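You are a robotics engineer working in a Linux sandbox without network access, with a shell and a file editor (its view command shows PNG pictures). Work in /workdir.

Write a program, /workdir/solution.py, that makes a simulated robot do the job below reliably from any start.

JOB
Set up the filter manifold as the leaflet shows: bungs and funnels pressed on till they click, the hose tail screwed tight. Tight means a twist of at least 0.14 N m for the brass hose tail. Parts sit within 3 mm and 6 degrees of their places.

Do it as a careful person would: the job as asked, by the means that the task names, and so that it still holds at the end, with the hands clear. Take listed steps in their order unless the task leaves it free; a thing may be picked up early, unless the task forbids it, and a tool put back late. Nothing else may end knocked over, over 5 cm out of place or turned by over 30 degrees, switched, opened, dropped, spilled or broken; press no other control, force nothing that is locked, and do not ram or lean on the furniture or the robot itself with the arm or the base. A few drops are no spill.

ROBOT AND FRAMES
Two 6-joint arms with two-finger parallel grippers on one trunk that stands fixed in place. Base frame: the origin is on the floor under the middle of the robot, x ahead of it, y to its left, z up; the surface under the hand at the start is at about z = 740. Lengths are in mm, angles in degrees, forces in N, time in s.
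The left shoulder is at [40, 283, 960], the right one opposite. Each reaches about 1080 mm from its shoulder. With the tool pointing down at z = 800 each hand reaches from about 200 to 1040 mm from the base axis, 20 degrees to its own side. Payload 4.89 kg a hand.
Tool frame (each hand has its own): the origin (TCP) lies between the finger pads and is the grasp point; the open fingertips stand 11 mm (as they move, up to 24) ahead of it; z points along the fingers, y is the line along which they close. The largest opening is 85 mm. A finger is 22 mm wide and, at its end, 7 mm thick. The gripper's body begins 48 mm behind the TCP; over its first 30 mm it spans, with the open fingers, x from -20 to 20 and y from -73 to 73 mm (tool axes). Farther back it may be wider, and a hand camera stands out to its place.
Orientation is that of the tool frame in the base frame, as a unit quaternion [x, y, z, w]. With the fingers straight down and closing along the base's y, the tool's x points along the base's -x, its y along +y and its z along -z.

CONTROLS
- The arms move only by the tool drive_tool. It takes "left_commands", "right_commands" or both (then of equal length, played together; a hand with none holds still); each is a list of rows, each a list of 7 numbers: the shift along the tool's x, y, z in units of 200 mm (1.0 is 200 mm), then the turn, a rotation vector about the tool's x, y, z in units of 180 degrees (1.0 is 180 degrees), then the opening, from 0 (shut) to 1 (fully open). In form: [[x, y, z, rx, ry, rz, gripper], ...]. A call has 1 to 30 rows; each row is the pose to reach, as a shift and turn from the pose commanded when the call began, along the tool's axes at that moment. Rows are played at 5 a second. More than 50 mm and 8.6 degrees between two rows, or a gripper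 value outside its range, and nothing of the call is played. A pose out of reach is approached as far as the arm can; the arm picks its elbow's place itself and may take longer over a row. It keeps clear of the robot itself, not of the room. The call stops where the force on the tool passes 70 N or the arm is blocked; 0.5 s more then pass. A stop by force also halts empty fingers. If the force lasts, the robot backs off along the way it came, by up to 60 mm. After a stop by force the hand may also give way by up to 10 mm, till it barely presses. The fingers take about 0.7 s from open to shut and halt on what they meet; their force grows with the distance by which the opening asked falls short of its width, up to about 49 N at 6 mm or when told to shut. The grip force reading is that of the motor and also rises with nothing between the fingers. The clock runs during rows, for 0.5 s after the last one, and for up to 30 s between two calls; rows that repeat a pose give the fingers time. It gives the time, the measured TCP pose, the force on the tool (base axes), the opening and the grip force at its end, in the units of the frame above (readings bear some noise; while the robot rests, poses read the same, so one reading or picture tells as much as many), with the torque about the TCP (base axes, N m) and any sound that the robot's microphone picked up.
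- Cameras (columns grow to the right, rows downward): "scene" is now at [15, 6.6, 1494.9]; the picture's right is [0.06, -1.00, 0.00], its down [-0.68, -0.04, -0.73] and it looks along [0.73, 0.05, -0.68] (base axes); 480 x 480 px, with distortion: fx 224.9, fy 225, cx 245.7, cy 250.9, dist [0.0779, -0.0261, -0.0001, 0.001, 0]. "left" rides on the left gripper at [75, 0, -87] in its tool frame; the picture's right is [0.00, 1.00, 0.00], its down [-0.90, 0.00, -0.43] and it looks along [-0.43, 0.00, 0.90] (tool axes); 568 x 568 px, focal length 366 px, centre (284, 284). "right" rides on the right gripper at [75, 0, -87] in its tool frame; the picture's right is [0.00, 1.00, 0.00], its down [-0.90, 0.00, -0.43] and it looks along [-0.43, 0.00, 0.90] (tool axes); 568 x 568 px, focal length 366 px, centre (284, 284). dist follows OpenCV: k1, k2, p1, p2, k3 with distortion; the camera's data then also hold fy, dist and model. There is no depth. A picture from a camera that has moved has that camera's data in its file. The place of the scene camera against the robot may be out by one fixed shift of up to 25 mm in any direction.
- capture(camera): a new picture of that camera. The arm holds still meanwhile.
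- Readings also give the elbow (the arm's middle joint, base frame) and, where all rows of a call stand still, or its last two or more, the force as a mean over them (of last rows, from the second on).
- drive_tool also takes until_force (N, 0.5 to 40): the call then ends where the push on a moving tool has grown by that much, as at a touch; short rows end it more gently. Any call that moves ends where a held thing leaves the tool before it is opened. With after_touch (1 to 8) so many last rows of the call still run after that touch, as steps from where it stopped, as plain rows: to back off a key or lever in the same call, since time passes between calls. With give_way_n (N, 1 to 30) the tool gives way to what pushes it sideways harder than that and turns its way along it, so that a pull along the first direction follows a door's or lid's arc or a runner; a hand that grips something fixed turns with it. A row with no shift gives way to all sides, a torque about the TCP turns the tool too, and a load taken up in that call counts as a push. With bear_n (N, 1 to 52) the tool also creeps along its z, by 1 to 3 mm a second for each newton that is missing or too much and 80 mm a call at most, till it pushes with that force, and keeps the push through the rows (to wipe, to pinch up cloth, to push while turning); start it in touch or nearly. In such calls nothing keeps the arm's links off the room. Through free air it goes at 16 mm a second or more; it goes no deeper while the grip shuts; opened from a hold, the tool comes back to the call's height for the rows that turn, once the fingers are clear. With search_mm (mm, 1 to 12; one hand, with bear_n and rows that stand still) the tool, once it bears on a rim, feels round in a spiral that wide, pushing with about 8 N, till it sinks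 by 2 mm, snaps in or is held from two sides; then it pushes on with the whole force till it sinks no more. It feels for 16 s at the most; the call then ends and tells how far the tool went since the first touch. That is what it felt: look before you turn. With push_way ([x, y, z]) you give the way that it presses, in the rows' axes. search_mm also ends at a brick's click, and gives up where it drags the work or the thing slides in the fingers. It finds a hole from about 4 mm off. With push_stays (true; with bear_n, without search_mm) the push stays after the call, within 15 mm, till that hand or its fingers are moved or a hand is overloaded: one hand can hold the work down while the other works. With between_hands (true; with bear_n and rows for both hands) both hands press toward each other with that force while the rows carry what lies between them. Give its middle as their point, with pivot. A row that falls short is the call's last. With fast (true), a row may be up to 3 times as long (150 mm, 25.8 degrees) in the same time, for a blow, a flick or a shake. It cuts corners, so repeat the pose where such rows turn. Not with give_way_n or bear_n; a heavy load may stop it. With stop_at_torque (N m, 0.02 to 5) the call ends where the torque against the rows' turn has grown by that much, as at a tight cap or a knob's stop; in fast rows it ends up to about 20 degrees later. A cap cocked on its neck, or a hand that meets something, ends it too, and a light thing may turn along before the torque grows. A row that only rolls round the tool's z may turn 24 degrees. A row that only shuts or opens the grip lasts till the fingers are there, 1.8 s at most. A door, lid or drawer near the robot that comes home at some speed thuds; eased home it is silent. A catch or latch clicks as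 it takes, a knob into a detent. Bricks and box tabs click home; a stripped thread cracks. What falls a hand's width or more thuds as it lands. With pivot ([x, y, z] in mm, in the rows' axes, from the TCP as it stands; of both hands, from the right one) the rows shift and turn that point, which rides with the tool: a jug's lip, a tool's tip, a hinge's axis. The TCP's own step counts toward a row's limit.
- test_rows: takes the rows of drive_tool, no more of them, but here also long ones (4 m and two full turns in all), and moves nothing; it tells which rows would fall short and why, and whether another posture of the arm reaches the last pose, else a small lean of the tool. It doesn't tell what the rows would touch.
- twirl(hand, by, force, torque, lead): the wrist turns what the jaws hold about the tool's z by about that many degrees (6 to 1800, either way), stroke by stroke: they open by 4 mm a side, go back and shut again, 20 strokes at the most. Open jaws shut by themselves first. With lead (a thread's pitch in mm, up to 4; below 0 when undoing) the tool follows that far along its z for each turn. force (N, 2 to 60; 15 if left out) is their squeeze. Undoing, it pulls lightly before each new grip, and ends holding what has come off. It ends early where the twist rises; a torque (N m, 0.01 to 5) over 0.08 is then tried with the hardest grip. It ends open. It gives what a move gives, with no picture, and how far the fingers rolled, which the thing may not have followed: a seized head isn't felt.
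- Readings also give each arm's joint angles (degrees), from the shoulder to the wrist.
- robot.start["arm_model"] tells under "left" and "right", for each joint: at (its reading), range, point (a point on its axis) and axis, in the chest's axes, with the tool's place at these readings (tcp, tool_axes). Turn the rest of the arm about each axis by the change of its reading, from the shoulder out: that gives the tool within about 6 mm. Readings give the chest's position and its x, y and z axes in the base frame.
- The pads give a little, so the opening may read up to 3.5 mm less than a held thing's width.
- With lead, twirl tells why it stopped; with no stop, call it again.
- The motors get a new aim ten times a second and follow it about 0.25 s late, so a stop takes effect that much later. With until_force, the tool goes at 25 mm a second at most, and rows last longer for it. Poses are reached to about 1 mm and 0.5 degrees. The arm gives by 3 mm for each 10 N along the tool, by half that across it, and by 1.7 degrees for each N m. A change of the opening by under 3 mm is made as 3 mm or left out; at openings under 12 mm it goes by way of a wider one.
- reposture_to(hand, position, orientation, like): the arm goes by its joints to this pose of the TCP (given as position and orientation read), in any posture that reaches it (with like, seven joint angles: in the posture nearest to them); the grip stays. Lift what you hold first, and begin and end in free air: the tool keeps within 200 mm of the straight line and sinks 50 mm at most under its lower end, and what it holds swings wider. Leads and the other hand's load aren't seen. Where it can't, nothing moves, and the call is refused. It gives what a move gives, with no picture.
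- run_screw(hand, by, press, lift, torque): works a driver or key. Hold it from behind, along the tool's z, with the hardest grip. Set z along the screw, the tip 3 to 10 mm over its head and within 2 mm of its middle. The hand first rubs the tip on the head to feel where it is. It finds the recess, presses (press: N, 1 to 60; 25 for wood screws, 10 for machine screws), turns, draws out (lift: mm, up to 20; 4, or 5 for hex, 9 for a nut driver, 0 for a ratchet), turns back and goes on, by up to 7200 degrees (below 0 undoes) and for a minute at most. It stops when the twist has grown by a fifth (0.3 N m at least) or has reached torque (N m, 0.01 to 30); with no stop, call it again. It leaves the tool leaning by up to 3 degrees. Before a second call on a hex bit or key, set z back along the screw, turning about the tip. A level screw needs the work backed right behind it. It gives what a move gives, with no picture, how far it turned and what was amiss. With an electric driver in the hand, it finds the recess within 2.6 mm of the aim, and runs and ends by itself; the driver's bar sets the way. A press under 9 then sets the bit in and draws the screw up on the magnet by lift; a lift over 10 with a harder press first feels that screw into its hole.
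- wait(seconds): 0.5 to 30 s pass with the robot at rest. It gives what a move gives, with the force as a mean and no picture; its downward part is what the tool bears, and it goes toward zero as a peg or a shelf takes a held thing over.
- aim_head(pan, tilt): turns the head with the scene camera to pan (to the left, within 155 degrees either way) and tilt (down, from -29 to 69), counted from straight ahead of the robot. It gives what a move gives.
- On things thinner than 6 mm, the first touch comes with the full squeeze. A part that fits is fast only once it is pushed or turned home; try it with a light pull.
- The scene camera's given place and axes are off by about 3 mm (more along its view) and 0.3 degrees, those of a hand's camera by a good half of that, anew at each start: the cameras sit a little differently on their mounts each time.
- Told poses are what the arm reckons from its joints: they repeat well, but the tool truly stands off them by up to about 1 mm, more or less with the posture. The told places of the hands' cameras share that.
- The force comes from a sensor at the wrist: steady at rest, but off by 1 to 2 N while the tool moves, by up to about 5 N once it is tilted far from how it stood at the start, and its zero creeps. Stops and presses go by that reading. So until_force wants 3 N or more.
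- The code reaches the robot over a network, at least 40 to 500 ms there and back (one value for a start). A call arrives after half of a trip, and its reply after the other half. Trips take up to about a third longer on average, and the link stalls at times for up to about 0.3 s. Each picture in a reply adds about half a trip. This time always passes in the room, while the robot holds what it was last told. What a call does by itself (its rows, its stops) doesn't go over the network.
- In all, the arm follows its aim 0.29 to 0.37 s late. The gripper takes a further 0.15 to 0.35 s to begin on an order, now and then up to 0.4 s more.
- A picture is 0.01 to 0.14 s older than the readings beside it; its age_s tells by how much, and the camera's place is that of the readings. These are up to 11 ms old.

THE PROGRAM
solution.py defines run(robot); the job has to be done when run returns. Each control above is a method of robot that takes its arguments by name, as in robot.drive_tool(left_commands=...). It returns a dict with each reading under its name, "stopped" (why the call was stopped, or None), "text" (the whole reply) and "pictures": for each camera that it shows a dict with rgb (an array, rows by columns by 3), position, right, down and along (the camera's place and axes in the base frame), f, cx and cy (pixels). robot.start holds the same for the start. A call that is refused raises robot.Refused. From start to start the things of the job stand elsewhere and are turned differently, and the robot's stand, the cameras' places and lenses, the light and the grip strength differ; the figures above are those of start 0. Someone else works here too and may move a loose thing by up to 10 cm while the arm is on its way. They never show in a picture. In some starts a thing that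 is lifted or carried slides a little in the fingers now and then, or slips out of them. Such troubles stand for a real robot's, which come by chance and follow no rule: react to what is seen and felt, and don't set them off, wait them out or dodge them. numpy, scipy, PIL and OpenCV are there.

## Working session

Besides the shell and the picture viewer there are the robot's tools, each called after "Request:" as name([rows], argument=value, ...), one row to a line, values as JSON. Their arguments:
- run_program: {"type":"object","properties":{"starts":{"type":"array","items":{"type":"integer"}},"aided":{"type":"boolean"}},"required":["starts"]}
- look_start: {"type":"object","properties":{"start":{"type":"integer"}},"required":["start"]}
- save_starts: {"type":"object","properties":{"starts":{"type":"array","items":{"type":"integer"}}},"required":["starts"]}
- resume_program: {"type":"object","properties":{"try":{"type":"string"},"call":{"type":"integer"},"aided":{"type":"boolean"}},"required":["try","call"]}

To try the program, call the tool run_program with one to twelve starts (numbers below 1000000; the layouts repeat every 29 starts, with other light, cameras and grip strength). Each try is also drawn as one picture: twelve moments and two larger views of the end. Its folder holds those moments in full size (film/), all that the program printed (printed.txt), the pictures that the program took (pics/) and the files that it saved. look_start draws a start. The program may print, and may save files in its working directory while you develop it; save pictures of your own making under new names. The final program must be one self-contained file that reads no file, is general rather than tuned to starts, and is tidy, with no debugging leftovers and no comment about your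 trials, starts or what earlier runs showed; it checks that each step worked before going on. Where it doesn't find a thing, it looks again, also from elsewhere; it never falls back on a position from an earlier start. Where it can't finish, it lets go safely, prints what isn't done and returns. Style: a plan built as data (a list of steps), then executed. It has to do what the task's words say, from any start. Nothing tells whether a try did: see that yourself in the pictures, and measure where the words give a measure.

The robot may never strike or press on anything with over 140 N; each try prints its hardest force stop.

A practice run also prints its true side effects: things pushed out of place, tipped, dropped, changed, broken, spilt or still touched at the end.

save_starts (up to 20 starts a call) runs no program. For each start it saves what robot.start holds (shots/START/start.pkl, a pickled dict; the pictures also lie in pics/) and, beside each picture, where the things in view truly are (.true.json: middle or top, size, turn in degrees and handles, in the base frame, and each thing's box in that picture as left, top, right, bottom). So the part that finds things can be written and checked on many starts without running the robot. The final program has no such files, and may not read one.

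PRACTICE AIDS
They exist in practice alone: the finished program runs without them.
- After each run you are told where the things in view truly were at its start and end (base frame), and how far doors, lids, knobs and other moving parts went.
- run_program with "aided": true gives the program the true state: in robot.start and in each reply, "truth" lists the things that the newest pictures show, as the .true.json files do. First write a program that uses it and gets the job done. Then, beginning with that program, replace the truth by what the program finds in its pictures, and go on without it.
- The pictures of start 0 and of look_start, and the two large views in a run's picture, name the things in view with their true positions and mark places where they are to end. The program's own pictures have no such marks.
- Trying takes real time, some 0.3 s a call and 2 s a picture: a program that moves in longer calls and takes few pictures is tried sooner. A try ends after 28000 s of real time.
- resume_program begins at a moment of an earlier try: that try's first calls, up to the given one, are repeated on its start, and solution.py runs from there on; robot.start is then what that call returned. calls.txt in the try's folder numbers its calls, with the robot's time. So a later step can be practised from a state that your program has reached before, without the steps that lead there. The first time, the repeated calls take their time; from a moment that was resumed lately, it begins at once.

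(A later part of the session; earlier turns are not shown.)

```bash
cd /workdir && cat src/e_bench.py src/f_planning.py
```

```text
# ---------------------------------------------------------------- what is on the table

COLOURED = 0.35


def showing(picture, kind, body, others):
    """The share of a part that the picture would show, and how much of that has the part's colour."""
    corners = np.vstack(body.shape.hulls())[::3]
    points = body.to_world(corners - 1.5 * unit(corners * [1, 1, 0]) + 0.05 * (body.shape.length - 2 * corners) * UP)
    shown = picture.shows(points)
    for other in others:
        if shown.any():
            shown &= ~other.hides(points, picture.origin)
    columns, rows = picture.project(points[shown]).round().astype(int).T
    return shown.mean(), picture.colours[kind.colour][rows, columns].sum() / max(shown.sum(), 1)


def sits(body, seat):
    """Whether a part that is seen as this body is on its seat."""
    x, y, z = body.middle - seat.middle
    return np.hypot(x, y) < 2.8 and abs(z) < 4.0 and angle_between(body.axis, seat.axis) < 6.0


class Bench:
    """What the robot believes to be on the table."""

    def __init__(self):
        self.frame = self.rack = self.leaflet = None
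        self.loose = []
        self.fitted = []
        self.ground = None

    def seat(self, kind, place):
        return Body(kind.shape, self.frame.to_world(np.array([place, 0.0, kind.seat])), self.frame.axes)

    def assembly(self):
        return manifold_bodies(self.frame, self.fitted) if self.frame else []

    def obstacles(self, but=None):
        fixtures = [body for body in (self.rack, self.leaflet) if body]
        return self.assembly() + fixtures + [part.body for part in self.loose if part is not but]

    def parts(self, kind):
        """The loose parts of a kind that are still needed: propped ones first, then in order along the manifold."""
        needed = sum((kind, place) not in self.fitted for place in kind.places)
        likely = sorted((part for part in self.loose if part.kind is kind), key=lambda part: -part.score)
        return sorted(likely[:needed], key=lambda part: (not part.propped, self.frame.to_own(part.body.middle)[0]))

    def missing(self, kind):
        return len(self.parts(kind)) + sum(done is kind for done, _ in self.fitted) < len(kind.places)

    def find_fixtures(self, pictures):
        self.rack = find_light_patch(pictures, RACK, RACK.size[2], np.arange(-90, 90, 3.0)) or self.rack
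        patch = find_light_patch(pictures, LEAFLET_FOOTPRINT, 0.0, np.arange(-30, 31, 2.5), open_back=True)
        if patch:
            foot = patch.to_world(np.array([-LEAFLET_FOOTPRINT.size[0] / 2, 0.0, 0.0]))
            self.leaflet = Body(LEAFLET_FACE, foot, patch.axes @ turn([0, LEAFLET_LEAN, 0]))

    def confirm(self, picture, part, held=()):
        """Fits a loose part to the picture; tells whether it is there."""
        others = [*self.obstacles(part), *held]
        if part.propped:
            body, support = best_fit(picture, [part.body], loose_freedoms, others)
        else:
            body, support = refine(picture, part.kind, part.body, others, 5.0)
        if support > 0.3 and showing(picture, part.kind, body, others)[1] > COLOURED:
            part.body, part.detail = body, picture.scale(body.middle)
            return True
        flat = picture.steepness(part.body.middle) < FLAT_VIEW
        return flat and showing(picture, part.kind, part.body, others)[1] > COLOURED

    def absorb(self, picture, held=()):
        """Brings the list of loose parts in line with a picture, as far as it shows them well."""
        for part in list(self.loose):
            middle = part.body.middle
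            if (picture.scale(middle) > 0.8 * min(part.detail, 1.5) and picture.steepness(middle) > FLAT_VIEW
                    and showing(picture, part.kind, part.body, [*self.obstacles(part), *held])[0] > 0.7
                    and not self.confirm(picture, part, held)):
                self.loose.remove(part)
        solid = [*self.assembly(), *held]
        for new in spot(picture, solid + [part.body for part in self.loose], self.rack):
            if (new.score > 0.6 and picture.steepness(new.body.middle) > FLAT_VIEW
                    and showing(picture, new.kind, new.body, solid)[0] > 0.8):
                rivals = [part for part in self.loose if np.linalg.norm(part.body.middle - new.body.middle) < 30]
                if all(new.score > rival.score for rival in rivals):
                    self.loose = [part for part in self.loose if part not in rivals] + [new]

    def track_manifold(self, picture, held=()):
        """Fits the manifold, with what is on it, to the picture; tells whether it is there."""
        others = [*held, *(part.body for part in self.loose)]
        free = freedoms(np.diag([3.0, 3.0, 0.5]), [0.7 * UP])
        found = fit(picture, self.assembly(), free, others, 6.0, self.frame.origin + CUP_RIM * UP)
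        found.change[2] = 0.0
        if found.support > 0.3:
            self.frame = found.applied(self.frame)
        return found.support > 0.3

    def find_seat(self, picture, kind, place, held):
        """Where a part has to go, judged by the pieces that will carry it."""
        seat, assembly = self.seat(kind, place), self.assembly()
        under = [body for body in assembly if np.linalg.norm(body.middle - seat.origin) < 34]
        found = fit(picture, under, on_table(1.0), [*held, *(body for body in assembly if body not in under)], 2.5)
        return found.applied(seat)

    def examine(self, picture, kind, place):
        """The part as it sits on its seat or sticks askew over it; None if the picture shows none there."""
        seat = self.seat(kind, place)
        others = [body for body in self.assembly() if np.linalg.norm(body.middle - seat.middle) > 1]
        tilts = [np.zeros(3)] + [tilt * heading(way) for tilt in (12, 26) for way in np.arange(0.0, 360.0, 60.0)]
        guesses = [seat] + [seat.moved(min(0.6 * kind.entry, 7) * UP, turn(tilt), seat.origin) for tilt in tilts]
        body, support = best_fit(picture, spins(guesses), loose_freedoms, others)
        return body if support > 0.4 and showing(picture, kind, body, others)[1] > COLOURED else None

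    def mark_ground(self):
        """Notes the part of the table that is known to be bare between the things on it."""
        places = [part.body.middle[:2] for kind in KINDS for part in self.parts(kind)] + [self.frame.origin[:2]]
        self.ground = cv2.convexHull(np.array(places, np.float32))

    def free_places(self, body, goal, obstacles):
        """Places with room to set the body down on its way to the goal, the handiest first."""
        places = plan_grid(TABLE + 25, 25.0).reshape(-1, 3)
        places = places[[cv2.pointPolygonTest(self.ground, place[:2].tolist(), True) > 10 for place in places]]
        room = np.min([other.shape.distance(other.to_own(places)) for other in obstacles], 0)
        detour = sum(np.linalg.norm(places - end.middle, axis=1) for end in (body, goal))
        chosen = []
        for i in np.argsort(detour + 0.5 * places[:, 0] - 6 * np.minimum(room, 90)):
            if room[i] > body.shape.bound[0] + 18 and all(np.linalg.norm(places[i] - p) > 70 for p in chosen):
                chosen.append(places[i])
        return chosen


# ---------------------------------------------------------------- planning motions

FAR = 40.0
HOVER, LIFT, PLAY = 70.0, 45.0, 22.0


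def gaps(hand, poses, balls, obstacles):
    """For each pose, how far the hand and the arm stay from the table and from the obstacles."""
    arm = posture(hand, poses)
    knuckle, link, out = arm["knuckle"], arm["wrist"] - arm["knuckle"], arm["outward"]
    forearm = knuckle + WRIST_OFFSET * out
    joints = [knuckle + share * link for share in (-0.2, 0.4)] + [knuckle + way * out for way in (70, 150)]
    joints += [forearm + share * (arm["elbow"] - forearm) for share in (0.15, 0.3, 0.45, 0.6)]
    centres = np.concatenate([poses[:, None, :3] + balls[:, :3] @ arm["axes"].swapaxes(1, 2), np.stack(joints, 1)], 1)
    radii = np.broadcast_to(np.append(balls[:, 3], [50.0] * len(joints)), centres.shape[:2])
    low, high = (centres - radii[..., None]).min(1), (centres + radii[..., None]).max(1)
    gap = np.full(len(poses), FAR)
    for body in obstacles:
        corners = body.to_world(np.vstack(body.shape.hulls()))
        near = np.all((low < corners.max(0) + FAR) & (high > corners.min(0) - FAR), 1)
        if near.any():
            gap[near] = np.minimum(gap[near], (body.shape.distance(body.to_own(centres[near])) - radii[near]).min(1))
    return low[:, 2] - TABLE, gap


def between(hand, start, goal, step, swing):
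    """Poses on the straight way to the goal, turning the way that the wrist allows."""
    ends = np.array([start, goal])
    arm = posture(hand, ends)
    natural = arm["swing"] + arm["roll"]
    ends[:, 3] = natural + wrap(ends[:, 3] - natural)
    way = ends[1] - ends[0]
    count = int(np.ceil(max(np.linalg.norm(way[:3]) / step, np.linalg.norm(way[3:]) / swing, 1)))
    return ends[0] + way * np.linspace(0, 1, count + 1)[1:, None]


def route(hand, start, goal, balls, obstacles, ground=None):
    """The corners of a short way to the goal that keeps clear of the obstacles and within reach.

    With ground, the outline of the table that is known to be safe, a load is carried low and over that.
    """
    def raised(pose, level):
        inward = unit((shoulder(hand) - pose[:3]) * [1, 1, 0])
        poses = shifted(pose, max(level - pose[2], 0.0) * UP + np.arange(0.0, 300.0, 10.0)[:, None] * inward)
        return poses[np.argmax(posture(hand, poses)["spare"] > 8)]

    def cost(corners):
        poses = np.vstack([start, *(between(hand, a, b, 15.0, 6.0) for a, b in zip([start, *corners], corners))])
        spare = posture(hand, poses)["spare"]
        if spare.min() < min(spare[0], spare[-1], 1.0) - 1:
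            return np.inf
        floor, gap = gaps(hand, poses, balls, obstacles)
        if gap.min() < min(gap[0], gap[-1], 10.0) - 2 or floor.min() < min(floor[0], floor[-1], 15.0) - 2:
            return np.inf
        if ground is None:
            risk = 25 * np.clip(1 - np.minimum(gap, floor - 50) / 32, 0, 1.5) ** 2
        else:
            inside = np.array([cv2.pointPolygonTest(ground, pose[:2].tolist(), True) for pose in poses])
            fall = np.clip((floor - LIFT) / 30, 0, 4) + np.clip(1 - inside / 50, 0, 6)
            risk = 100 * np.clip(1 - np.minimum(gap, floor) / 30, 0, 1.5) ** 2 + fall
        return len(poses) + risk.sum() + 3 * len(corners)

    levels = TABLE + np.array([110, 150, 200, 250, 300, 360])
    ways = [[goal]] + [[raised(start, level), raised(goal, level), goal] for level in levels]
    if ground is not None:
        for distance, azimuth, rise in product((100, 170), range(0, 360, 30), (0, 35)):
            low = raised(start, start[2] + rise)
            foot = shifted(goal, distance * heading(azimuth) + (low[2] - goal[2]) * UP)
            ways.append([low] * bool(rise) + [foot] + [raised(foot, goal[2])] * int(goal[2] > foot[2] + 40) + [goal])
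    round_about = [[raised(start, level), np.array([x, y * SIDE[hand], level, 0, 0, 0]), raised(goal, level), goal]
                   for level in levels[1:] for x, y in ((520, 300), (600, 50), (700, 450))]
    for choice in (ways, round_about):
        costs = [cost(corners) for corners in choice]
        if min(costs) < np.inf:
            return choice[np.argmin(costs)]
    raise Trouble("there is no clear way for the arm")


def view_pose(hand, target, distance, yaw, obstacles):
    """The cost and the pose of the best view down on the target, past the fingers; the cost may be infinite."""
    angles = np.array(np.meshgrid(np.arange(-180, 180, 15.0), np.arange(-30, 41, 5.0), np.arange(-30, 31, 7.5)))
    poses = np.c_[np.zeros((angles[0].size, 3)), angles.reshape(3, -1).T]
    axes = tool_axes(poses)
    ray = axes @ turn([0, -14, 0]) @ UP
    poses[:, :3] = target - distance * ray - axes @ CAMERA_PLACE
    costs = angle_between(ray, -UP) + 0.6 * np.abs(wrap(poses[:, 3] - yaw))
    costs[posture(hand, poses)["spare"] < 8] = np.inf
    handy = np.argsort(costs)[:300]
    floor, gap = gaps(hand, poses[handy], hand_balls(OPEN), obstacles)
    costs[handy[np.minimum(floor, gap) < 25]] = np.inf
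    best = handy[np.argmin(costs[handy])]
    return costs[best], poses[best]


def holding(load, body):
    """The tool pose at which a load (a body in the tool frame) stands as the given body does."""
    axes = body.axes @ load.axes.T
    return pose_of(body.origin - axes @ load.origin, axes)


def aligned(pose, load, target):
    """The pose nearest to the given one that brings the load onto the target, however it is spun about its axis."""
    now = load.from_tool(pose)
    tilt = turn(unit(np.cross(now.axis, target.axis)) * angle_between(now.axis, target.axis))
    return holding(load, Body(load.shape, target.origin, tilt @ now.axes))


# ---------------------------------------------------------------- planning grasps

def grasp_poses(hold, body):
    """Tool poses for each angle of the hold (rows) and each spin about the part's axis (columns)."""
    angles = np.array(hold.angles, float)[:, None]
    spins = np.arange(30.0, 360.0, 60.0) if hold.height < body.shape.nut else np.arange(0.0, 360.0, 10.0)
    axes = body.axes @ turn(spins[:, None] * UP) @ turn((angles + 180) * [0, 1, 0])[:, None]
    slant = np.radians(angles)
    bite = np.minimum(hold.bite, (hold.height - hold.floor - 11 * np.abs(np.sin(slant))) / np.abs(np.cos(slant)))
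    back = (fingertip(hold.width) - bite)[..., None] * axes[..., 2]
    beside = hold.corner * np.sign(slant)[..., None] * axes[..., 0]
    return pose_of(body.to_world(hold.height * UP) - back - beside, axes)


def grasp_costs(hand, hold, poses, obstacles=None):
    """How awkward it is to take or release a part at each pose; without obstacles, only reach counts."""
    costs = np.where(lean_of(poses) < 53, (lean_of(poses) / 40) ** 2 + 1 / (1 + hold.bite), np.inf)
    able = costs < np.inf
    if able.any():
        tried = poses[able]
        arm = posture(hand, np.stack([tried, backed(tried, HOVER), shifted(tried, LIFT * UP)]))
        spare, strain = arm["spare"].min(0), 0.5 * (arm["roll"][0] / 180) ** 2
        costs[able] += np.where(spare > 4, np.clip(1 - spare / 40, 0, 1) ** 2 + strain, np.inf)
    able = costs < np.inf
    if able.any() and obstacles is not None:
        tried = poses[able]
        checks = [(tried, hold.width), (shifted(tried, LIFT * UP), hold.width)]
        checks += [(backed(tried, way), hold.width + PLAY) for way in (0, HOVER / 2, HOVER)]
        floor, gap = np.min([gaps(hand, at, hand_balls(opening), obstacles) for at, opening in checks], 0)
        costs[able] += np.where((floor > 1.8) & (gap > 3.5), 2 * np.clip(1 - gap / 20, 0, 1) ** 2, np.inf)
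    return costs


def best_grasps(hand, hold, body, obstacles=None):
    """For each angle of the hold, the cost and the pose of its best grasp."""
    poses = grasp_poses(hold, body)
    costs = grasp_costs(hand, hold, poses, obstacles)
    return costs.min(1), poses[np.arange(len(poses)), costs.argmin(1)]


def workable(hand, hold, pose, obstacles):
    """Whether a grasp that has been corrected a little is still within reach and free."""
    floor, gap = gaps(hand, pose[None], hand_balls(hold.width + PLAY), obstacles)
    return lean_of(pose) < 58 and posture(hand, pose)["spare"] > -2 and floor[0] > -4 and gap[0] > 0


def apart_from(body, obstacles):
    """The obstacles that do not stand right under a body."""
    return [other for other in obstacles if np.hypot(*(other.middle - body.origin)[:2]) > 20]


@dataclass
class Leg:
    """One carry: the tool's poses at its two ends, and how the part stands there."""
    hand: str
    hold: Hold
    pick: np.ndarray
    put: np.ndarray
    start: Body
    goal: Body
    final: bool

    def pick_at(self, body):
        """The pose that takes the part in the same way if it stands as this body."""
        grasp = self.start.in_tool(self.pick)
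        return holding(grasp, body) if self.hold.height < body.shape.nut else aligned(self.pick, grasp, body)


def next_leg(bench, part, seat, ready):
    """The first carry of the cheapest chain that brings the part to its seat, by way of the table if need be.

    ready is the hand that is over the table already. Gives None if there is no such chain.
    """
    kind, obstacles, leg_cost = part.kind, bench.obstacles(part), 2.0
    choices = [(hand, hold) for hand in SIDE for hold in kind.holds]
    grips = [(hand, hold, angle) for hand, hold in choices for angle in hold.angles]
    places = bench.free_places(part.body, seat, obstacles)

    def options(body, exact):
        near = apart_from(body, obstacles) if body is seat or body is part.body and part.propped else obstacles
        found = [best_grasps(hand, hold, body, near if exact else None) for hand, hold in choices]
        costs, poses = map(np.concatenate, zip(*found))
        if body is seat:
            costs += [(angle / 30) ** 2 if hold is kind.holds[0] else np.inf for _, hold, angle in grips]
        elif body is part.body:
            costs += [0.4 * (hand != ready) for hand, _, _ in grips]
        elif kind is BASE and body.axis[2] > 0.99:
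            costs += 2.0
        return costs, poses

    def cheapest():
        while True:
            costs = np.array([table[0] for table in tables])
            legs = (costs[:, None] + costs).min(2) + leg_cost
            legs[tipping] = np.inf
            legs[tipping, 1] = leg_cost + 2.0
            totals, previous = dijkstra(legs, indices=0, return_predecessors=True)
            chain = [1]
            while previous[chain[0]] >= 0:
                chain.insert(0, previous[chain[0]])
            if totals[1] == np.inf or checked.issuperset(chain):
                return totals[1], chain
            index = min(set(chain) - checked)
            tables[index] = options(stations[index], True)
            checked.add(index)

    stations, tables, tipping, checked = [part.body, seat], [], [], set()
    lying = {kind.rights, *kind.rests} - {90, -90}
    for most, (elevations, count) in enumerate((((), 0), ([90], 24), (sorted(lying), 5)), 2):
        for place, elevation in product(places[:count], elevations):
            for azimuth in range(0, 360, 45) if elevation < 90 else [0]:
                tipping += [len(stations)] * (elevation not in kind.rests)
                stations.append(resting(kind.shape, place, elevation, azimuth))
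        tables += [options(body, False) for body in stations[len(tables):]]
        total, chain = cheapest()
        if total < most * (leg_cost + 1):
            break
    if total == np.inf:
        return None
    (pick_costs, picks), (put_costs, puts) = tables[0], tables[chain[1]]
    best = np.argmin(pick_costs + put_costs)
    return Leg(*grips[best][:2], picks[best], puts[best], part.body, stations[chain[1]], chain[1] == 1)


def aside(bench, arm, kind):
    """A tool pose at which the arm can lay its load on the table, however it sits in the fingers."""
    obstacles, body = bench.obstacles(), arm.load.from_tool(arm.pose)
    yaws, leans = (a.ravel() for a in np.meshgrid(np.arange(-180, 180, 30.0), np.arange(-50, 51, 5.0)))
    poses = np.c_[np.zeros((len(yaws), 3)), yaws, leans[:, None] * heading(yaws)[:, :2]]
    axes, hand = tool_axes(poses), hand_balls(arm.hold.width)
    lowest = (axes[:, 2] @ arm.load.to_world(np.vstack(kind.shape.hulls())).T).min(1)
    fall = np.maximum(lowest + 2.5 - (axes[:, 2] @ hand[:, :3].T - hand[:, 3]).min(1), 0.0)
    elevations = elevation_of(axes @ arm.load.axis)
    topple = np.min([np.abs(elevations - rest) + 15 * (rest != 90) for rest in kind.rests], 0)
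    best = np.inf, None
    for rank, place in enumerate(bench.free_places(body, body, obstacles)[:8]):
        poses[:, :3] = np.c_[(place - axes @ arm.load.middle)[:, :2], TABLE - lowest + fall]
        costs = grasp_costs(arm.hand, arm.hold, poses, obstacles) + topple / 6 + fall / 4 + 0.2 * rank
        best = min(best, (costs.min(), poses[np.argmin(costs)].copy()), key=lambda pair: pair[0])
    if best[1] is None:
        raise Trouble(f"there is no room to put the {kind.name} down")
    return best[1]
```

```bash
cd /workdir && cat src/g_arm.py
```

```text
# ---------------------------------------------------------------- driving an arm

def give(pose, force):
    """How far the commanded pose must lie beyond the tool for it to push with this force."""
    along = tool_axes(pose)[:, 2]
    return 0.3 * force + 0.17 * along * (along @ force)


class Arm:
    """One arm with its gripper and camera; aim is the pose last commanded, from which rows count."""

    def __init__(self, robot, hand):
        self.robot, self.hand = robot, hand
        self.mount = np.zeros(6)
        self.zero = np.zeros(3)
        self.clicked = False
        self.hold = self.load = None
        self.read(robot.start)
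        self.aim, self.asked = self.pose, min(self.opening, OPEN)

    def call(self, control, **arguments):
        try:
            reply = getattr(self.robot, control)(**arguments)
        except self.robot.Refused as refusal:
            raise Trouble(f"the robot refused to {control}: {refusal}") from refusal
        self.clicked |= "snap" in str(reply.get("heard"))
        return reply

    def read(self, reply):
        axes = Rotation.from_quat(reply[self.hand + "_orientation"]).as_matrix()
        self.pose = pose_of(np.array(reply[self.hand + "_position"], float), axes)
        self.opening, self.grip = reply[self.hand + "_opening"], reply[self.hand + "_grasp_force"]
        self.force = np.array(reply[self.hand + "_wrist_force"], float) - self.zero
        self.stopped = reply.get("stopped")

    def tare(self):
        self.zero, self.force = self.zero + self.force, np.zeros(3)

    def held(self):
        return [] if self.load is None else [self.load.from_tool(self.pose)]

    def balls(self):
        balls = hand_balls(max(self.opening, self.asked))
        if self.load is None:
            return balls
        points = self.load.to_world(np.vstack(self.load.shape.hulls())[::3])
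        return np.vstack([balls, np.c_[points, np.ones(len(points))]])

    def picture(self):
        data = self.call("capture", camera=self.hand)["pictures"][self.hand]
        return Picture(self.hand, data, self.pose, self.opening, self.mount)

    def play(self, poses, **options):
        """Plays the poses as rows; tells whether they ran to their end."""
        for first in range(0, len(poses), 22):
            some, axes = np.array(poses[first:first + 22]), tool_axes(self.aim)
            turns = Rotation.from_matrix(axes.T @ tool_axes(some)).as_rotvec(degrees=True)
            rows = np.c_[(some[:, :3] - self.aim[:3]) @ axes / 200, turns / 180, [self.asked / OPEN] * len(some)]
            self.read(self.call("drive_tool", **{self.hand + "_commands": rows.tolist()}, **options))
            self.aim = self.pose if self.stopped else some[-1]
            if self.load and (self.opening < 0.6 * self.hold.width or self.grip < 1.5
                              or "left the tool" in str(self.stopped)):
                self.load = None
                raise Trouble("the part has left the fingers")
            if self.stopped:
                return False
        return True

    def follow(self, corners, **options):
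        """Goes straight from corner to corner through free air; tells whether nothing stopped it."""
        poses = []
        for start, goal in zip([self.aim, *corners], corners):
            poses += [*poses[-1:], *between(self.hand, start, goal, 32.0 if self.load else 45.0, 7.5)]
        if not self.play(poses, **options):
            return False
        error = self.pose - self.aim
        error[3] = wrap(error[3])
        self.aim = self.aim + error * (1.0 if np.abs(error).max() > 1.5 else 0.5)
        return np.abs(error).max() < 8

    def move(self, *corners, **options):
        if not self.follow(corners, **options):
            raise Trouble(f"the {self.hand} arm was held up on its way")

    def feel(self, corners, force):
        """Goes slowly from corner to corner until it touches something; tells whether it did."""
        self.tare()
        return not self.play(np.vstack([between(self.hand, start, goal, 5.0, 2.0)
                                        for start, goal in zip([self.aim, *corners], corners)]), until_force=force)

    def lower(self, pose, height, past, force):
        """Comes straight down on a pose, feeling its way from that height over it to a little past it."""
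        self.move(shifted(pose, (height + 10) * UP), shifted(pose, (height + 2) * UP))
        self.aim = self.pose
        return self.feel([shifted(pose, height * UP), shifted(pose, -past * UP)], force)

    def set_opening(self, opening):
        self.asked = min(opening, OPEN)
        if not self.play([self.aim] * 3):
            self.play([self.aim] * 3)

    def withdraw(self):
        """Lets go and backs off along the fingers."""
        width = max(self.opening, self.hold.width) if self.load else self.opening
        self.load = None
        self.set_opening(width + PLAY)
        self.follow([backed(self.aim, HOVER)])

    def relax(self):
        """Takes the push off the tool without lifting it."""
        for _ in range(3):
            if np.linalg.norm(self.force) > 4:
                goal = shifted(self.aim, 0.9 * give(self.pose, self.force))
                self.play(between(self.hand, self.aim, goal, 20.0, 5.0))

    def push(self, forces):
        """Presses straight down, harder and harder, until something clicks or the tool sinks in."""
        floor = self.pose[2] - 4.0
        for force in forces:
            for _ in range(2):
                if not self.clicked and self.force[2] < force - 4 and self.pose[2] > floor:
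                    goal = shifted(self.aim, give(self.pose, self.force * [0.7, 0.7, 1.0] - force * UP))
                    self.play([*between(self.hand, self.aim, goal, 3.0, 2.0), goal])
        self.relax()

    def bear(self, force, **options):
        """Creeps straight down until it pushes with that force."""
        self.play([self.aim] * 5, bear_n=force, push_way=(-UP @ tool_axes(self.aim)).tolist(), **options)
        self.aim = shifted(self.pose, -give(self.pose, self.force))

    def twirl(self, by, **options):
        self.load = None
        self.read(self.call("twirl", hand=self.hand, by=by, **options))
        self.aim, self.asked = self.pose, min(self.opening, OPEN)

    def note_load(self, picture, body):
        """Takes the part that rested as this body to be held now, where the picture shows it."""
        load = body.in_tool(self.pose)
        body = load.moved(load.to_world(self.hold.height * UP) * [0, -1, 0]).from_tool(self.pose)
        free = freedoms(np.diag([1.5, 1.5, 0.4]), 0.5 * np.eye(3))
        self.load = fit(picture, [body], free, search=3.0).applied(body).in_tool(self.pose)

    def watch_load(self, picture):
        """Follows the held part, should it have slid or swung in the fingers; tells whether it was made out."""
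        x, y, z = tool_axes(self.pose).T
        body, down = self.held()[0], unit(y * y[2] - UP)
        pivot = body.to_world(self.hold.height * UP)
        free = freedoms([4 * down, 2 * np.cross(y, down), 0.8 * y], [4 * y, x, z])
        for slides, most in (((0, 7), 26), ((0, 6, 12), 91)):
            guesses = [body.moved(slide * down, turn(swing * y), pivot)
                       for slide in slides for swing in sorted(range(-most, most + 1, 13), key=abs)]
            seen, support = best_fit(picture, guesses, lambda guess: free, (), 6.0)
            if support > 0.4:
                break
        shift, ray = seen.middle - body.middle, unit(body.middle - picture.origin)
        if support > 0.33 and (np.linalg.norm(shift - 0.75 * ray * (shift @ ray)) > 1.0
                               or angle_between(seen.axis, body.axis) > 2.5):
            self.load = seen.in_tool(self.pose)
        return support > 0.33
```

```bash
cd /workdir && cat src/h_job.py
```

```text
# ---------------------------------------------------------------- the job

ROUNDS = ((0, 0), (60, -45), (-40, 45))
MOST_STEPS, MOST_TROUBLES = 40, 9


class Job:
    def __init__(self, robot):
        self.arms = {hand: Arm(robot, hand) for hand in SIDE}
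        self.arm = self.arms["right"]
        self.bench = Bench()
        self.fast = set()         # seats whose parts have clicked or are screwed tight
        self.checked = set()      # seats whose parts have been seen in place

    # ---- getting about and looking

    def travel(self, arm, goal):
        ground = self.bench.ground if arm.load else None
        arm.move(*route(arm.hand, arm.aim, goal, arm.balls(), self.bench.obstacles(), ground))

    def park(self, arm):
        home = np.array([380.0, 640.0 * SIDE[arm.hand], 1080.0, 0.0, 0.0, 0.0])
        if np.linalg.norm(arm.pose[:3] - home[:3]) > 20:
            self.travel(arm, home)

    def take(self, hand):
        """The arm to work with, once the other one is out of its way."""
        for other in self.arms.values():
            if other.hand != hand:
                self.park(other)
        self.arm = self.arms[hand]
        return self.arm

    def view(self, target, distance, hands=SIDE, yaw=0.0):
        """A picture of the target from above, by the handiest of the hands."""
        views = {hand: view_pose(hand, np.array(target, float), distance, yaw, self.bench.obstacles()) for hand in hands}
        hand = min(views, key=lambda hand: views[hand][0] + 15 * (hand != self.arm.hand))
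        if views[hand][0] == np.inf:
            raise Trouble("the cameras cannot get a view of a place")
        arm = self.take(hand)
        arm.asked = OPEN
        self.travel(arm, views[hand][1])
        return arm.picture()

    def overview(self, offset, yaw):
        """Pictures of the whole table by both hands."""
        return [self.view((x - offset, y + offset * SIDE[hand], TABLE), 430, [hand], yaw * SIDE[hand])
                for hand, outer, inner in (("left", 500, 240), ("right", -280, -20))
                for x, y in ((650, outer), (920, outer), (920, inner), (650, inner))]

    def locate_manifold(self):
        pictures = []
        for offset, yaw in ROUNDS:
            pictures += self.overview(offset, yaw)
            frame = find_manifold(pictures, self.bench.fitted)
            if frame:
                self.bench.frame = frame
                return pictures
        raise Trouble("the manifold is not to be seen")

    def survey(self):
        bench, pictures = self.bench, self.locate_manifold()
        bench.find_fixtures(pictures)
        for hand in ("right", "left"):
            close = [self.view(bench.frame.origin + 60 * UP, 290, [hand], yaw) for yaw in (-90, 0, 90)]
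            self.arms[hand].mount, bench.frame = calibrate(close, bench.frame)
            pictures += close
        for picture in pictures:
            picture.remount(self.arms[picture.hand].mount)
            bench.absorb(picture)
        self.search(KINDS, ROUNDS[1:])
        bench.mark_ground()

    def search(self, kinds, rounds=ROUNDS):
        """Looks over the table from new places for as long as parts of these kinds are missing."""
        for offset, yaw in rounds:
            if any(map(self.bench.missing, kinds)):
                for picture in self.overview(offset, yaw):
                    self.bench.absorb(picture)

    # ---- handling

    def approach(self, part, leg):
        """Brings the open fingers round the part; tells whether it lay as the leg expects."""
        bench, hover = self.bench, backed(leg.pick, HOVER)
        if elevation_of(hover[:3] + tool_axes(hover) @ CAMERA_PLACE - part.body.middle) < 45:
            bench.absorb(self.view(part.body.middle, 230, [leg.hand], leg.pick[3]))
            if part not in bench.loose:
                raise Trouble(f"the {part.kind.name} is not where it was")
        arm = self.take(leg.hand)
        arm.asked, arm.hold = min(leg.hold.width + PLAY, OPEN), leg.hold
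        self.travel(arm, hover)
        picture = arm.picture()
        bench.absorb(picture)
        if part in bench.loose and not bench.confirm(picture, part):
            bench.loose.remove(part)
        if part not in bench.loose:
            raise Trouble(f"the {part.kind.name} is not where it was")
        pose, others = leg.pick_at(part.body), apart_from(part.body, bench.obstacles(part))
        if angle_between(part.body.axis, leg.start.axis) > 9 or not workable(arm.hand, leg.hold, pose, others):
            return False
        if arm.feel([backed(pose, HOVER - 5), pose], 8) and np.linalg.norm((arm.pose - pose)[:3]) > 3:
            raise Trouble(f"the fingers met something on the way to the {part.kind.name}")
        return True

    def pick(self, part, leg):
        bench, arm, name, before = self.bench, self.arm, part.kind.name, part.body
        if not bench.confirm(arm.picture(), part) or angle_between(part.body.axis, before.axis) > 9:
            raise Trouble(f"the {name} is not between the fingers")
        pose = leg.pick_at(part.body)
        if np.linalg.norm((arm.pose - pose)[:3]) > 1.3:
            arm.aim = arm.pose
            arm.move(pose)
        arm.set_opening(leg.hold.shut)
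        if abs(arm.opening - leg.hold.width + 1) > 4.5:
            raise Trouble(f"the fingers closed on {arm.opening:.0f} mm, not on the {name}")
        bench.loose.remove(part)
        arm.note_load(arm.picture(), part.body)
        arm.move(shifted(arm.aim, LIFT * UP))

    def set_down(self, kind, pose, height):
        """Lowers the held part on the table, feeling for it from that height on, and sees how it comes to lie."""
        arm = self.arm
        arm.lower(pose, height, 10, 4)
        arm.relax()
        body = arm.held()[0]
        elevation = min(kind.rests, key=lambda rest: abs(rest - elevation_of(body.axis)))
        if elevation < 90:
            body = resting(kind.shape, body.middle, elevation, bearing(body.axis))
        else:
            body = resting(kind.shape, body.origin, elevation, bearing(body.axes[:, 0]))
        self.bench.loose.append(Part(kind, body))
        arm.withdraw()
        self.bench.absorb(arm.picture())
        if self.bench.missing(kind):
            self.bench.absorb(self.view(body.middle, 260))

    def stage(self, kind, leg):
        """Sets the held part down on the table, to be taken anew."""
        bench, arm = self.bench, self.arm
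        self.travel(arm, shifted(leg.put, LIFT * UP))
        picture = arm.picture()
        if not arm.watch_load(picture):
            raise Trouble(f"the {kind.name} does not sit in the fingers as it should")
        bench.absorb(picture, arm.held())
        pose, obstacles = aligned(leg.put, arm.load, leg.goal), bench.obstacles()
        room = min(body.shape.distance(body.to_own(leg.goal.middle)) for body in obstacles)
        if room < kind.shape.bound[0] or not workable(arm.hand, arm.hold, pose, obstacles):
            raise Trouble(f"the {kind.name} cannot be set down as planned")
        self.set_down(kind, pose, 10)

    def insert(self, kind, place, pose):
        """Lowers the held part into its seat, and keeps hold of it."""
        bench, arm = self.bench, self.arm
        slack = 6.7 if kind is TAIL else 3.5
        self.travel(arm, shifted(pose, (kind.entry + 22) * UP))
        for _ in range(3):
            picture = arm.picture()
            if not arm.watch_load(picture):
                raise Trouble(f"the {kind.name} does not sit in the fingers as it should")
            if not bench.track_manifold(picture, arm.held()):
                raise Trouble("the manifold is not where it was")
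            seat = bench.find_seat(picture, kind, place, arm.held())
            pose = aligned(pose, arm.load, seat)
            if (not workable(arm.hand, arm.hold, pose, apart_from(seat, bench.obstacles()))
                    or kind is TAIL and lean_of(pose) > 3):
                raise Trouble(f"the {kind.name} has swung too far in the fingers")
            arm.asked = 0.0
            touched = arm.lower(pose, kind.entry + 3, 6, 7)
            if arm.pose[2] - pose[2] > slack:
                arm.bear(9, search_mm=5)
                arm.relax()
            if touched and arm.pose[2] - pose[2] < slack:
                return
            arm.move(shifted(arm.pose, (pose[2] - arm.pose[2] + kind.entry + 22) * UP))
            arm.set_opening(arm.hold.shut)
        raise Trouble(f"the {kind.name} does not go in")

    def carry(self, kind, place):
        """Brings a part one leg nearer to its seat."""
        bench = self.bench
        if not bench.parts(kind):
            self.search([kind])
        if not bench.parts(kind):
            raise GivingUp(f"no {kind.name} is to be seen")
        for part in bench.parts(kind):
            leg = next_leg(bench, part, bench.seat(kind, place), self.arm.hand)
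            if leg:
                break
        else:
            raise Trouble(f"no grip brings a {kind.name} to its place")
        if not self.approach(part, leg):
            return
        self.pick(part, leg)
        if not leg.final:
            return self.stage(kind, leg)
        self.arm.clicked = False
        self.insert(kind, place, leg.put)
        if kind is TAIL:
            return self.screw(place)
        if kind.pressing:
            self.arm.push((15, 28))
        if kind.pressing and self.arm.clicked:
            self.fast.add((kind, place))
        bench.fitted.append((kind, place))
        self.arm.withdraw()

    # ---- making parts fast

    def reach_for(self, hold, body):
        """The arm and the pose with which a fitted part is best reached."""
        others = apart_from(body, self.bench.obstacles())
        options = [(cost + abs(angle) / 10 + (hand != self.arm.hand), hand, pose) for hand in SIDE
                   for angle, cost, pose in zip(hold.angles, *best_grasps(hand, hold, body, others))]
        cost, hand, pose = min(options, key=lambda option: option[0])
        if cost == np.inf:
            raise Trouble("neither hand can reach a fitted part")
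        return self.take(hand), pose

    def screw(self, place):
        """Screws the hose tail, which is between the fingers, tight on its stud."""
        arm = self.arm
        if arm.load:
            arm.bear(6)
            self.bench.fitted.append((TAIL, place))
        for _ in range(3):
            arm.twirl(1440, lead=1.5, force=20, torque=0.3)
            if "torque" in str(arm.stopped):
                self.fast.add((TAIL, place))
                return arm.withdraw()
        raise Trouble("the hose tail does not get tight")

    def screw_again(self, place):
        """Takes the hose tail where it stands on its stud and screws it tight."""
        seat, hold = self.bench.seat(TAIL, place), TAIL.holds[0]
        arm, _ = self.reach_for(hold, seat)
        picture = self.view(seat.middle, 220, [arm.hand])
        body = self.bench.track_manifold(picture) and self.bench.examine(picture, TAIL, place)
        if not body:
            raise Trouble("the hose tail is not on its stud")
        height = body.origin[2] - seat.origin[2]
        seat = self.bench.seat(TAIL, place).moved(max(height, 0.0) * UP)
        arm, pose = self.reach_for(hold, seat.spun(bearing(body.axes[:, 0]) - bearing(seat.axes[:, 0])))
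        arm.asked = hold.width + PLAY
        self.travel(arm, backed(pose, HOVER))
        arm.feel([pose], 8)
        self.screw(place)

    def press(self, kind, place):
        """Presses a part home with the fingertips."""
        seat, hold = self.bench.seat(kind, place), kind.pressing
        arm, pose = self.reach_for(hold, seat)
        x, _, z = tool_axes(pose).T
        edge = pose[:3] + fingertip(hold.width) * z - 11 * np.sign(x[2].round(2)) * x
        pose = shifted(pose, seat.to_world(hold.height * UP) - edge)
        arm.asked, arm.clicked = hold.width, False
        self.travel(arm, shifted(pose, 25 * UP))
        if arm.feel([shifted(pose, 18 * UP), shifted(pose, -5 * UP)], 5):
            arm.push((25, 40, 50, 58) if arm.pose[2] - pose[2] < 4.5 else (12,))
        arm.asked = OPEN
        arm.move(shifted(arm.pose, 10 * UP), backed(shifted(arm.pose, 10 * UP), HOVER))
        if not arm.clicked:
            raise Trouble(f"the {kind.name} has not clicked")
        self.fast.add((kind, place))

    # ---- checking and recovering

    def check(self, kind, place):
        """Makes sure that a part sits, from where the hand stands or else from straight above."""
        picture = self.arm.picture()
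        body = self.bench.track_manifold(picture) and self.bench.examine(picture, kind, place)
        if body and sits(body, self.bench.seat(kind, place)):
            return self.checked.add((kind, place))
        self.review([(kind, place)])
        if (kind, place) not in self.checked:
            raise Trouble(f"the {kind.name} is not seen on its seat")

    def review(self, seats):
        """Looks at each place of these seats and takes note of what is on it, from the top down."""
        bench = self.bench
        for place in sorted({place for _, place in seats}):
            stack = [kind for kind in reversed(KINDS) if (kind, place) in seats]
            picture = self.view(bench.seat(stack[0], place).middle, 220)
            if not bench.track_manifold(picture):
                self.locate_manifold()
                raise Trouble("the manifold has been moved")
            for kind in stack:
                if self.take_note(picture, kind, place):
                    break

    def take_note(self, picture, kind, place):
        """Brings the record of one seat in line with a picture; tells whether the part is in or on it."""
        bench, key = self.bench, (kind, place)
        if kind.pressing and key in self.fast:
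            self.checked.add(key)
            return True
        seat = bench.seat(kind, place)
        bench.loose = [part for part in bench.loose if np.linalg.norm(part.body.middle - seat.middle) > 25]
        bench.fitted = [other for other in bench.fitted if other != key]
        body = bench.examine(picture, kind, place)
        if body and (sits(body, seat) or kind is TAIL):
            bench.fitted.append(key)
        elif body:
            bench.loose.append(Part(kind, body, detail=picture.scale(body.middle), propped=True))
        if not (body and sits(body, seat)):
            self.fast.discard(key)
            self.checked.discard(key)
        elif key in self.fast or not (kind.pressing or kind is TAIL):
            self.checked.add(key)
        return body is not None

    def free_hand(self, kind):
        """Puts down what the working hand holds, or lets go of what it touches."""
        arm = self.arm
        if arm.stopped:
            arm.relax()
        if arm.load is None:
            return arm.withdraw()
        pose = aside(self.bench, arm, kind)
        self.travel(arm, shifted(pose, HOVER * UP))
        self.set_down(kind, pose, LIFT + 5)

    def recover(self, kind, place):
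        """Frees the hand after a trouble and takes stock anew of the manifold and of the table."""
        bench, scene = self.bench, np.append(self.arm.pose[:2], TABLE)
        self.free_hand(kind)
        pictures = [self.view(scene, 380)]
        self.review({*bench.fitted, (kind, place)})
        pictures += self.overview(*ROUNDS[0])
        bench.find_fixtures(pictures)
        bench.loose = [part for part in bench.loose if part.propped]
        for picture in pictures:
            bench.absorb(picture)
        self.search(KINDS, ROUNDS[1:])

    # ---- the steps of the plan

    def advance(self, kind, place):
        if (kind, place) not in self.bench.fitted:
            self.carry(kind, place)
        elif kind is TAIL and (kind, place) not in self.fast:
            self.screw_again(place)
        elif kind.pressing and (kind, place) not in self.fast:
            self.press(kind, place)
        else:
            self.check(kind, place)

    def install(self, *last):
        """Works on the first seat that is not done, up to the given one, until all of these are."""
        seats, seat, troubled, troubles = SEATS[:SEATS.index(last) + 1], last, False, 0
        for _ in range(MOST_STEPS):
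            try:
                if troubled:
                    self.recover(*seat)
                troubled, seat = False, next((seat for seat in seats if seat not in self.checked), None)
                if seat is None:
                    return
                self.advance(*seat)
            except Trouble as trouble:
                troubled, troubles = True, troubles + 1
                if troubles > MOST_TROUBLES:
                    raise GivingUp(trouble) from trouble
        raise GivingUp("a part does not get to its seat")

    def inspect(self):
        """Looks the whole manifold over once more and mends what is amiss."""
        try:
            self.review(self.bench.fitted)
        except Trouble:
            self.checked.discard(SEATS[-1])
        self.install(*SEATS[-1])

    def clear_hands(self):
        for arm in (self.arm, *self.arms.values()):
            self.park(arm)

    def leave_off(self):
        """Lets go safely and clears the hands, as far as that can be done."""
        with suppress(Trouble):
            self.free_hand(next((kind for kind in KINDS if self.arm.load and kind.shape is self.arm.load.shape), None))
        with suppress(Trouble):
            self.clear_hands()


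PLAN = [("finding the manifold and the parts", Job.survey, ()),
        *((f"{kind.name} {kind.places.index(place) + 1}", Job.install, (kind, place)) for kind, place in SEATS),
        ("the last look", Job.inspect, ()),
        ("clearing the hands", Job.clear_hands, ())]


def run(robot):
    job = Job(robot)
    for done, (_, step, arguments) in enumerate(PLAN):
        try:
            step(job, *arguments)
        except (Trouble, GivingUp) as reason:
            job.leave_off()
            print(f"Stopped: {reason}. Not done: {', '.join(name for name, _, _ in PLAN[done:])}.")
            return
    print("The filter manifold is set up.")
```

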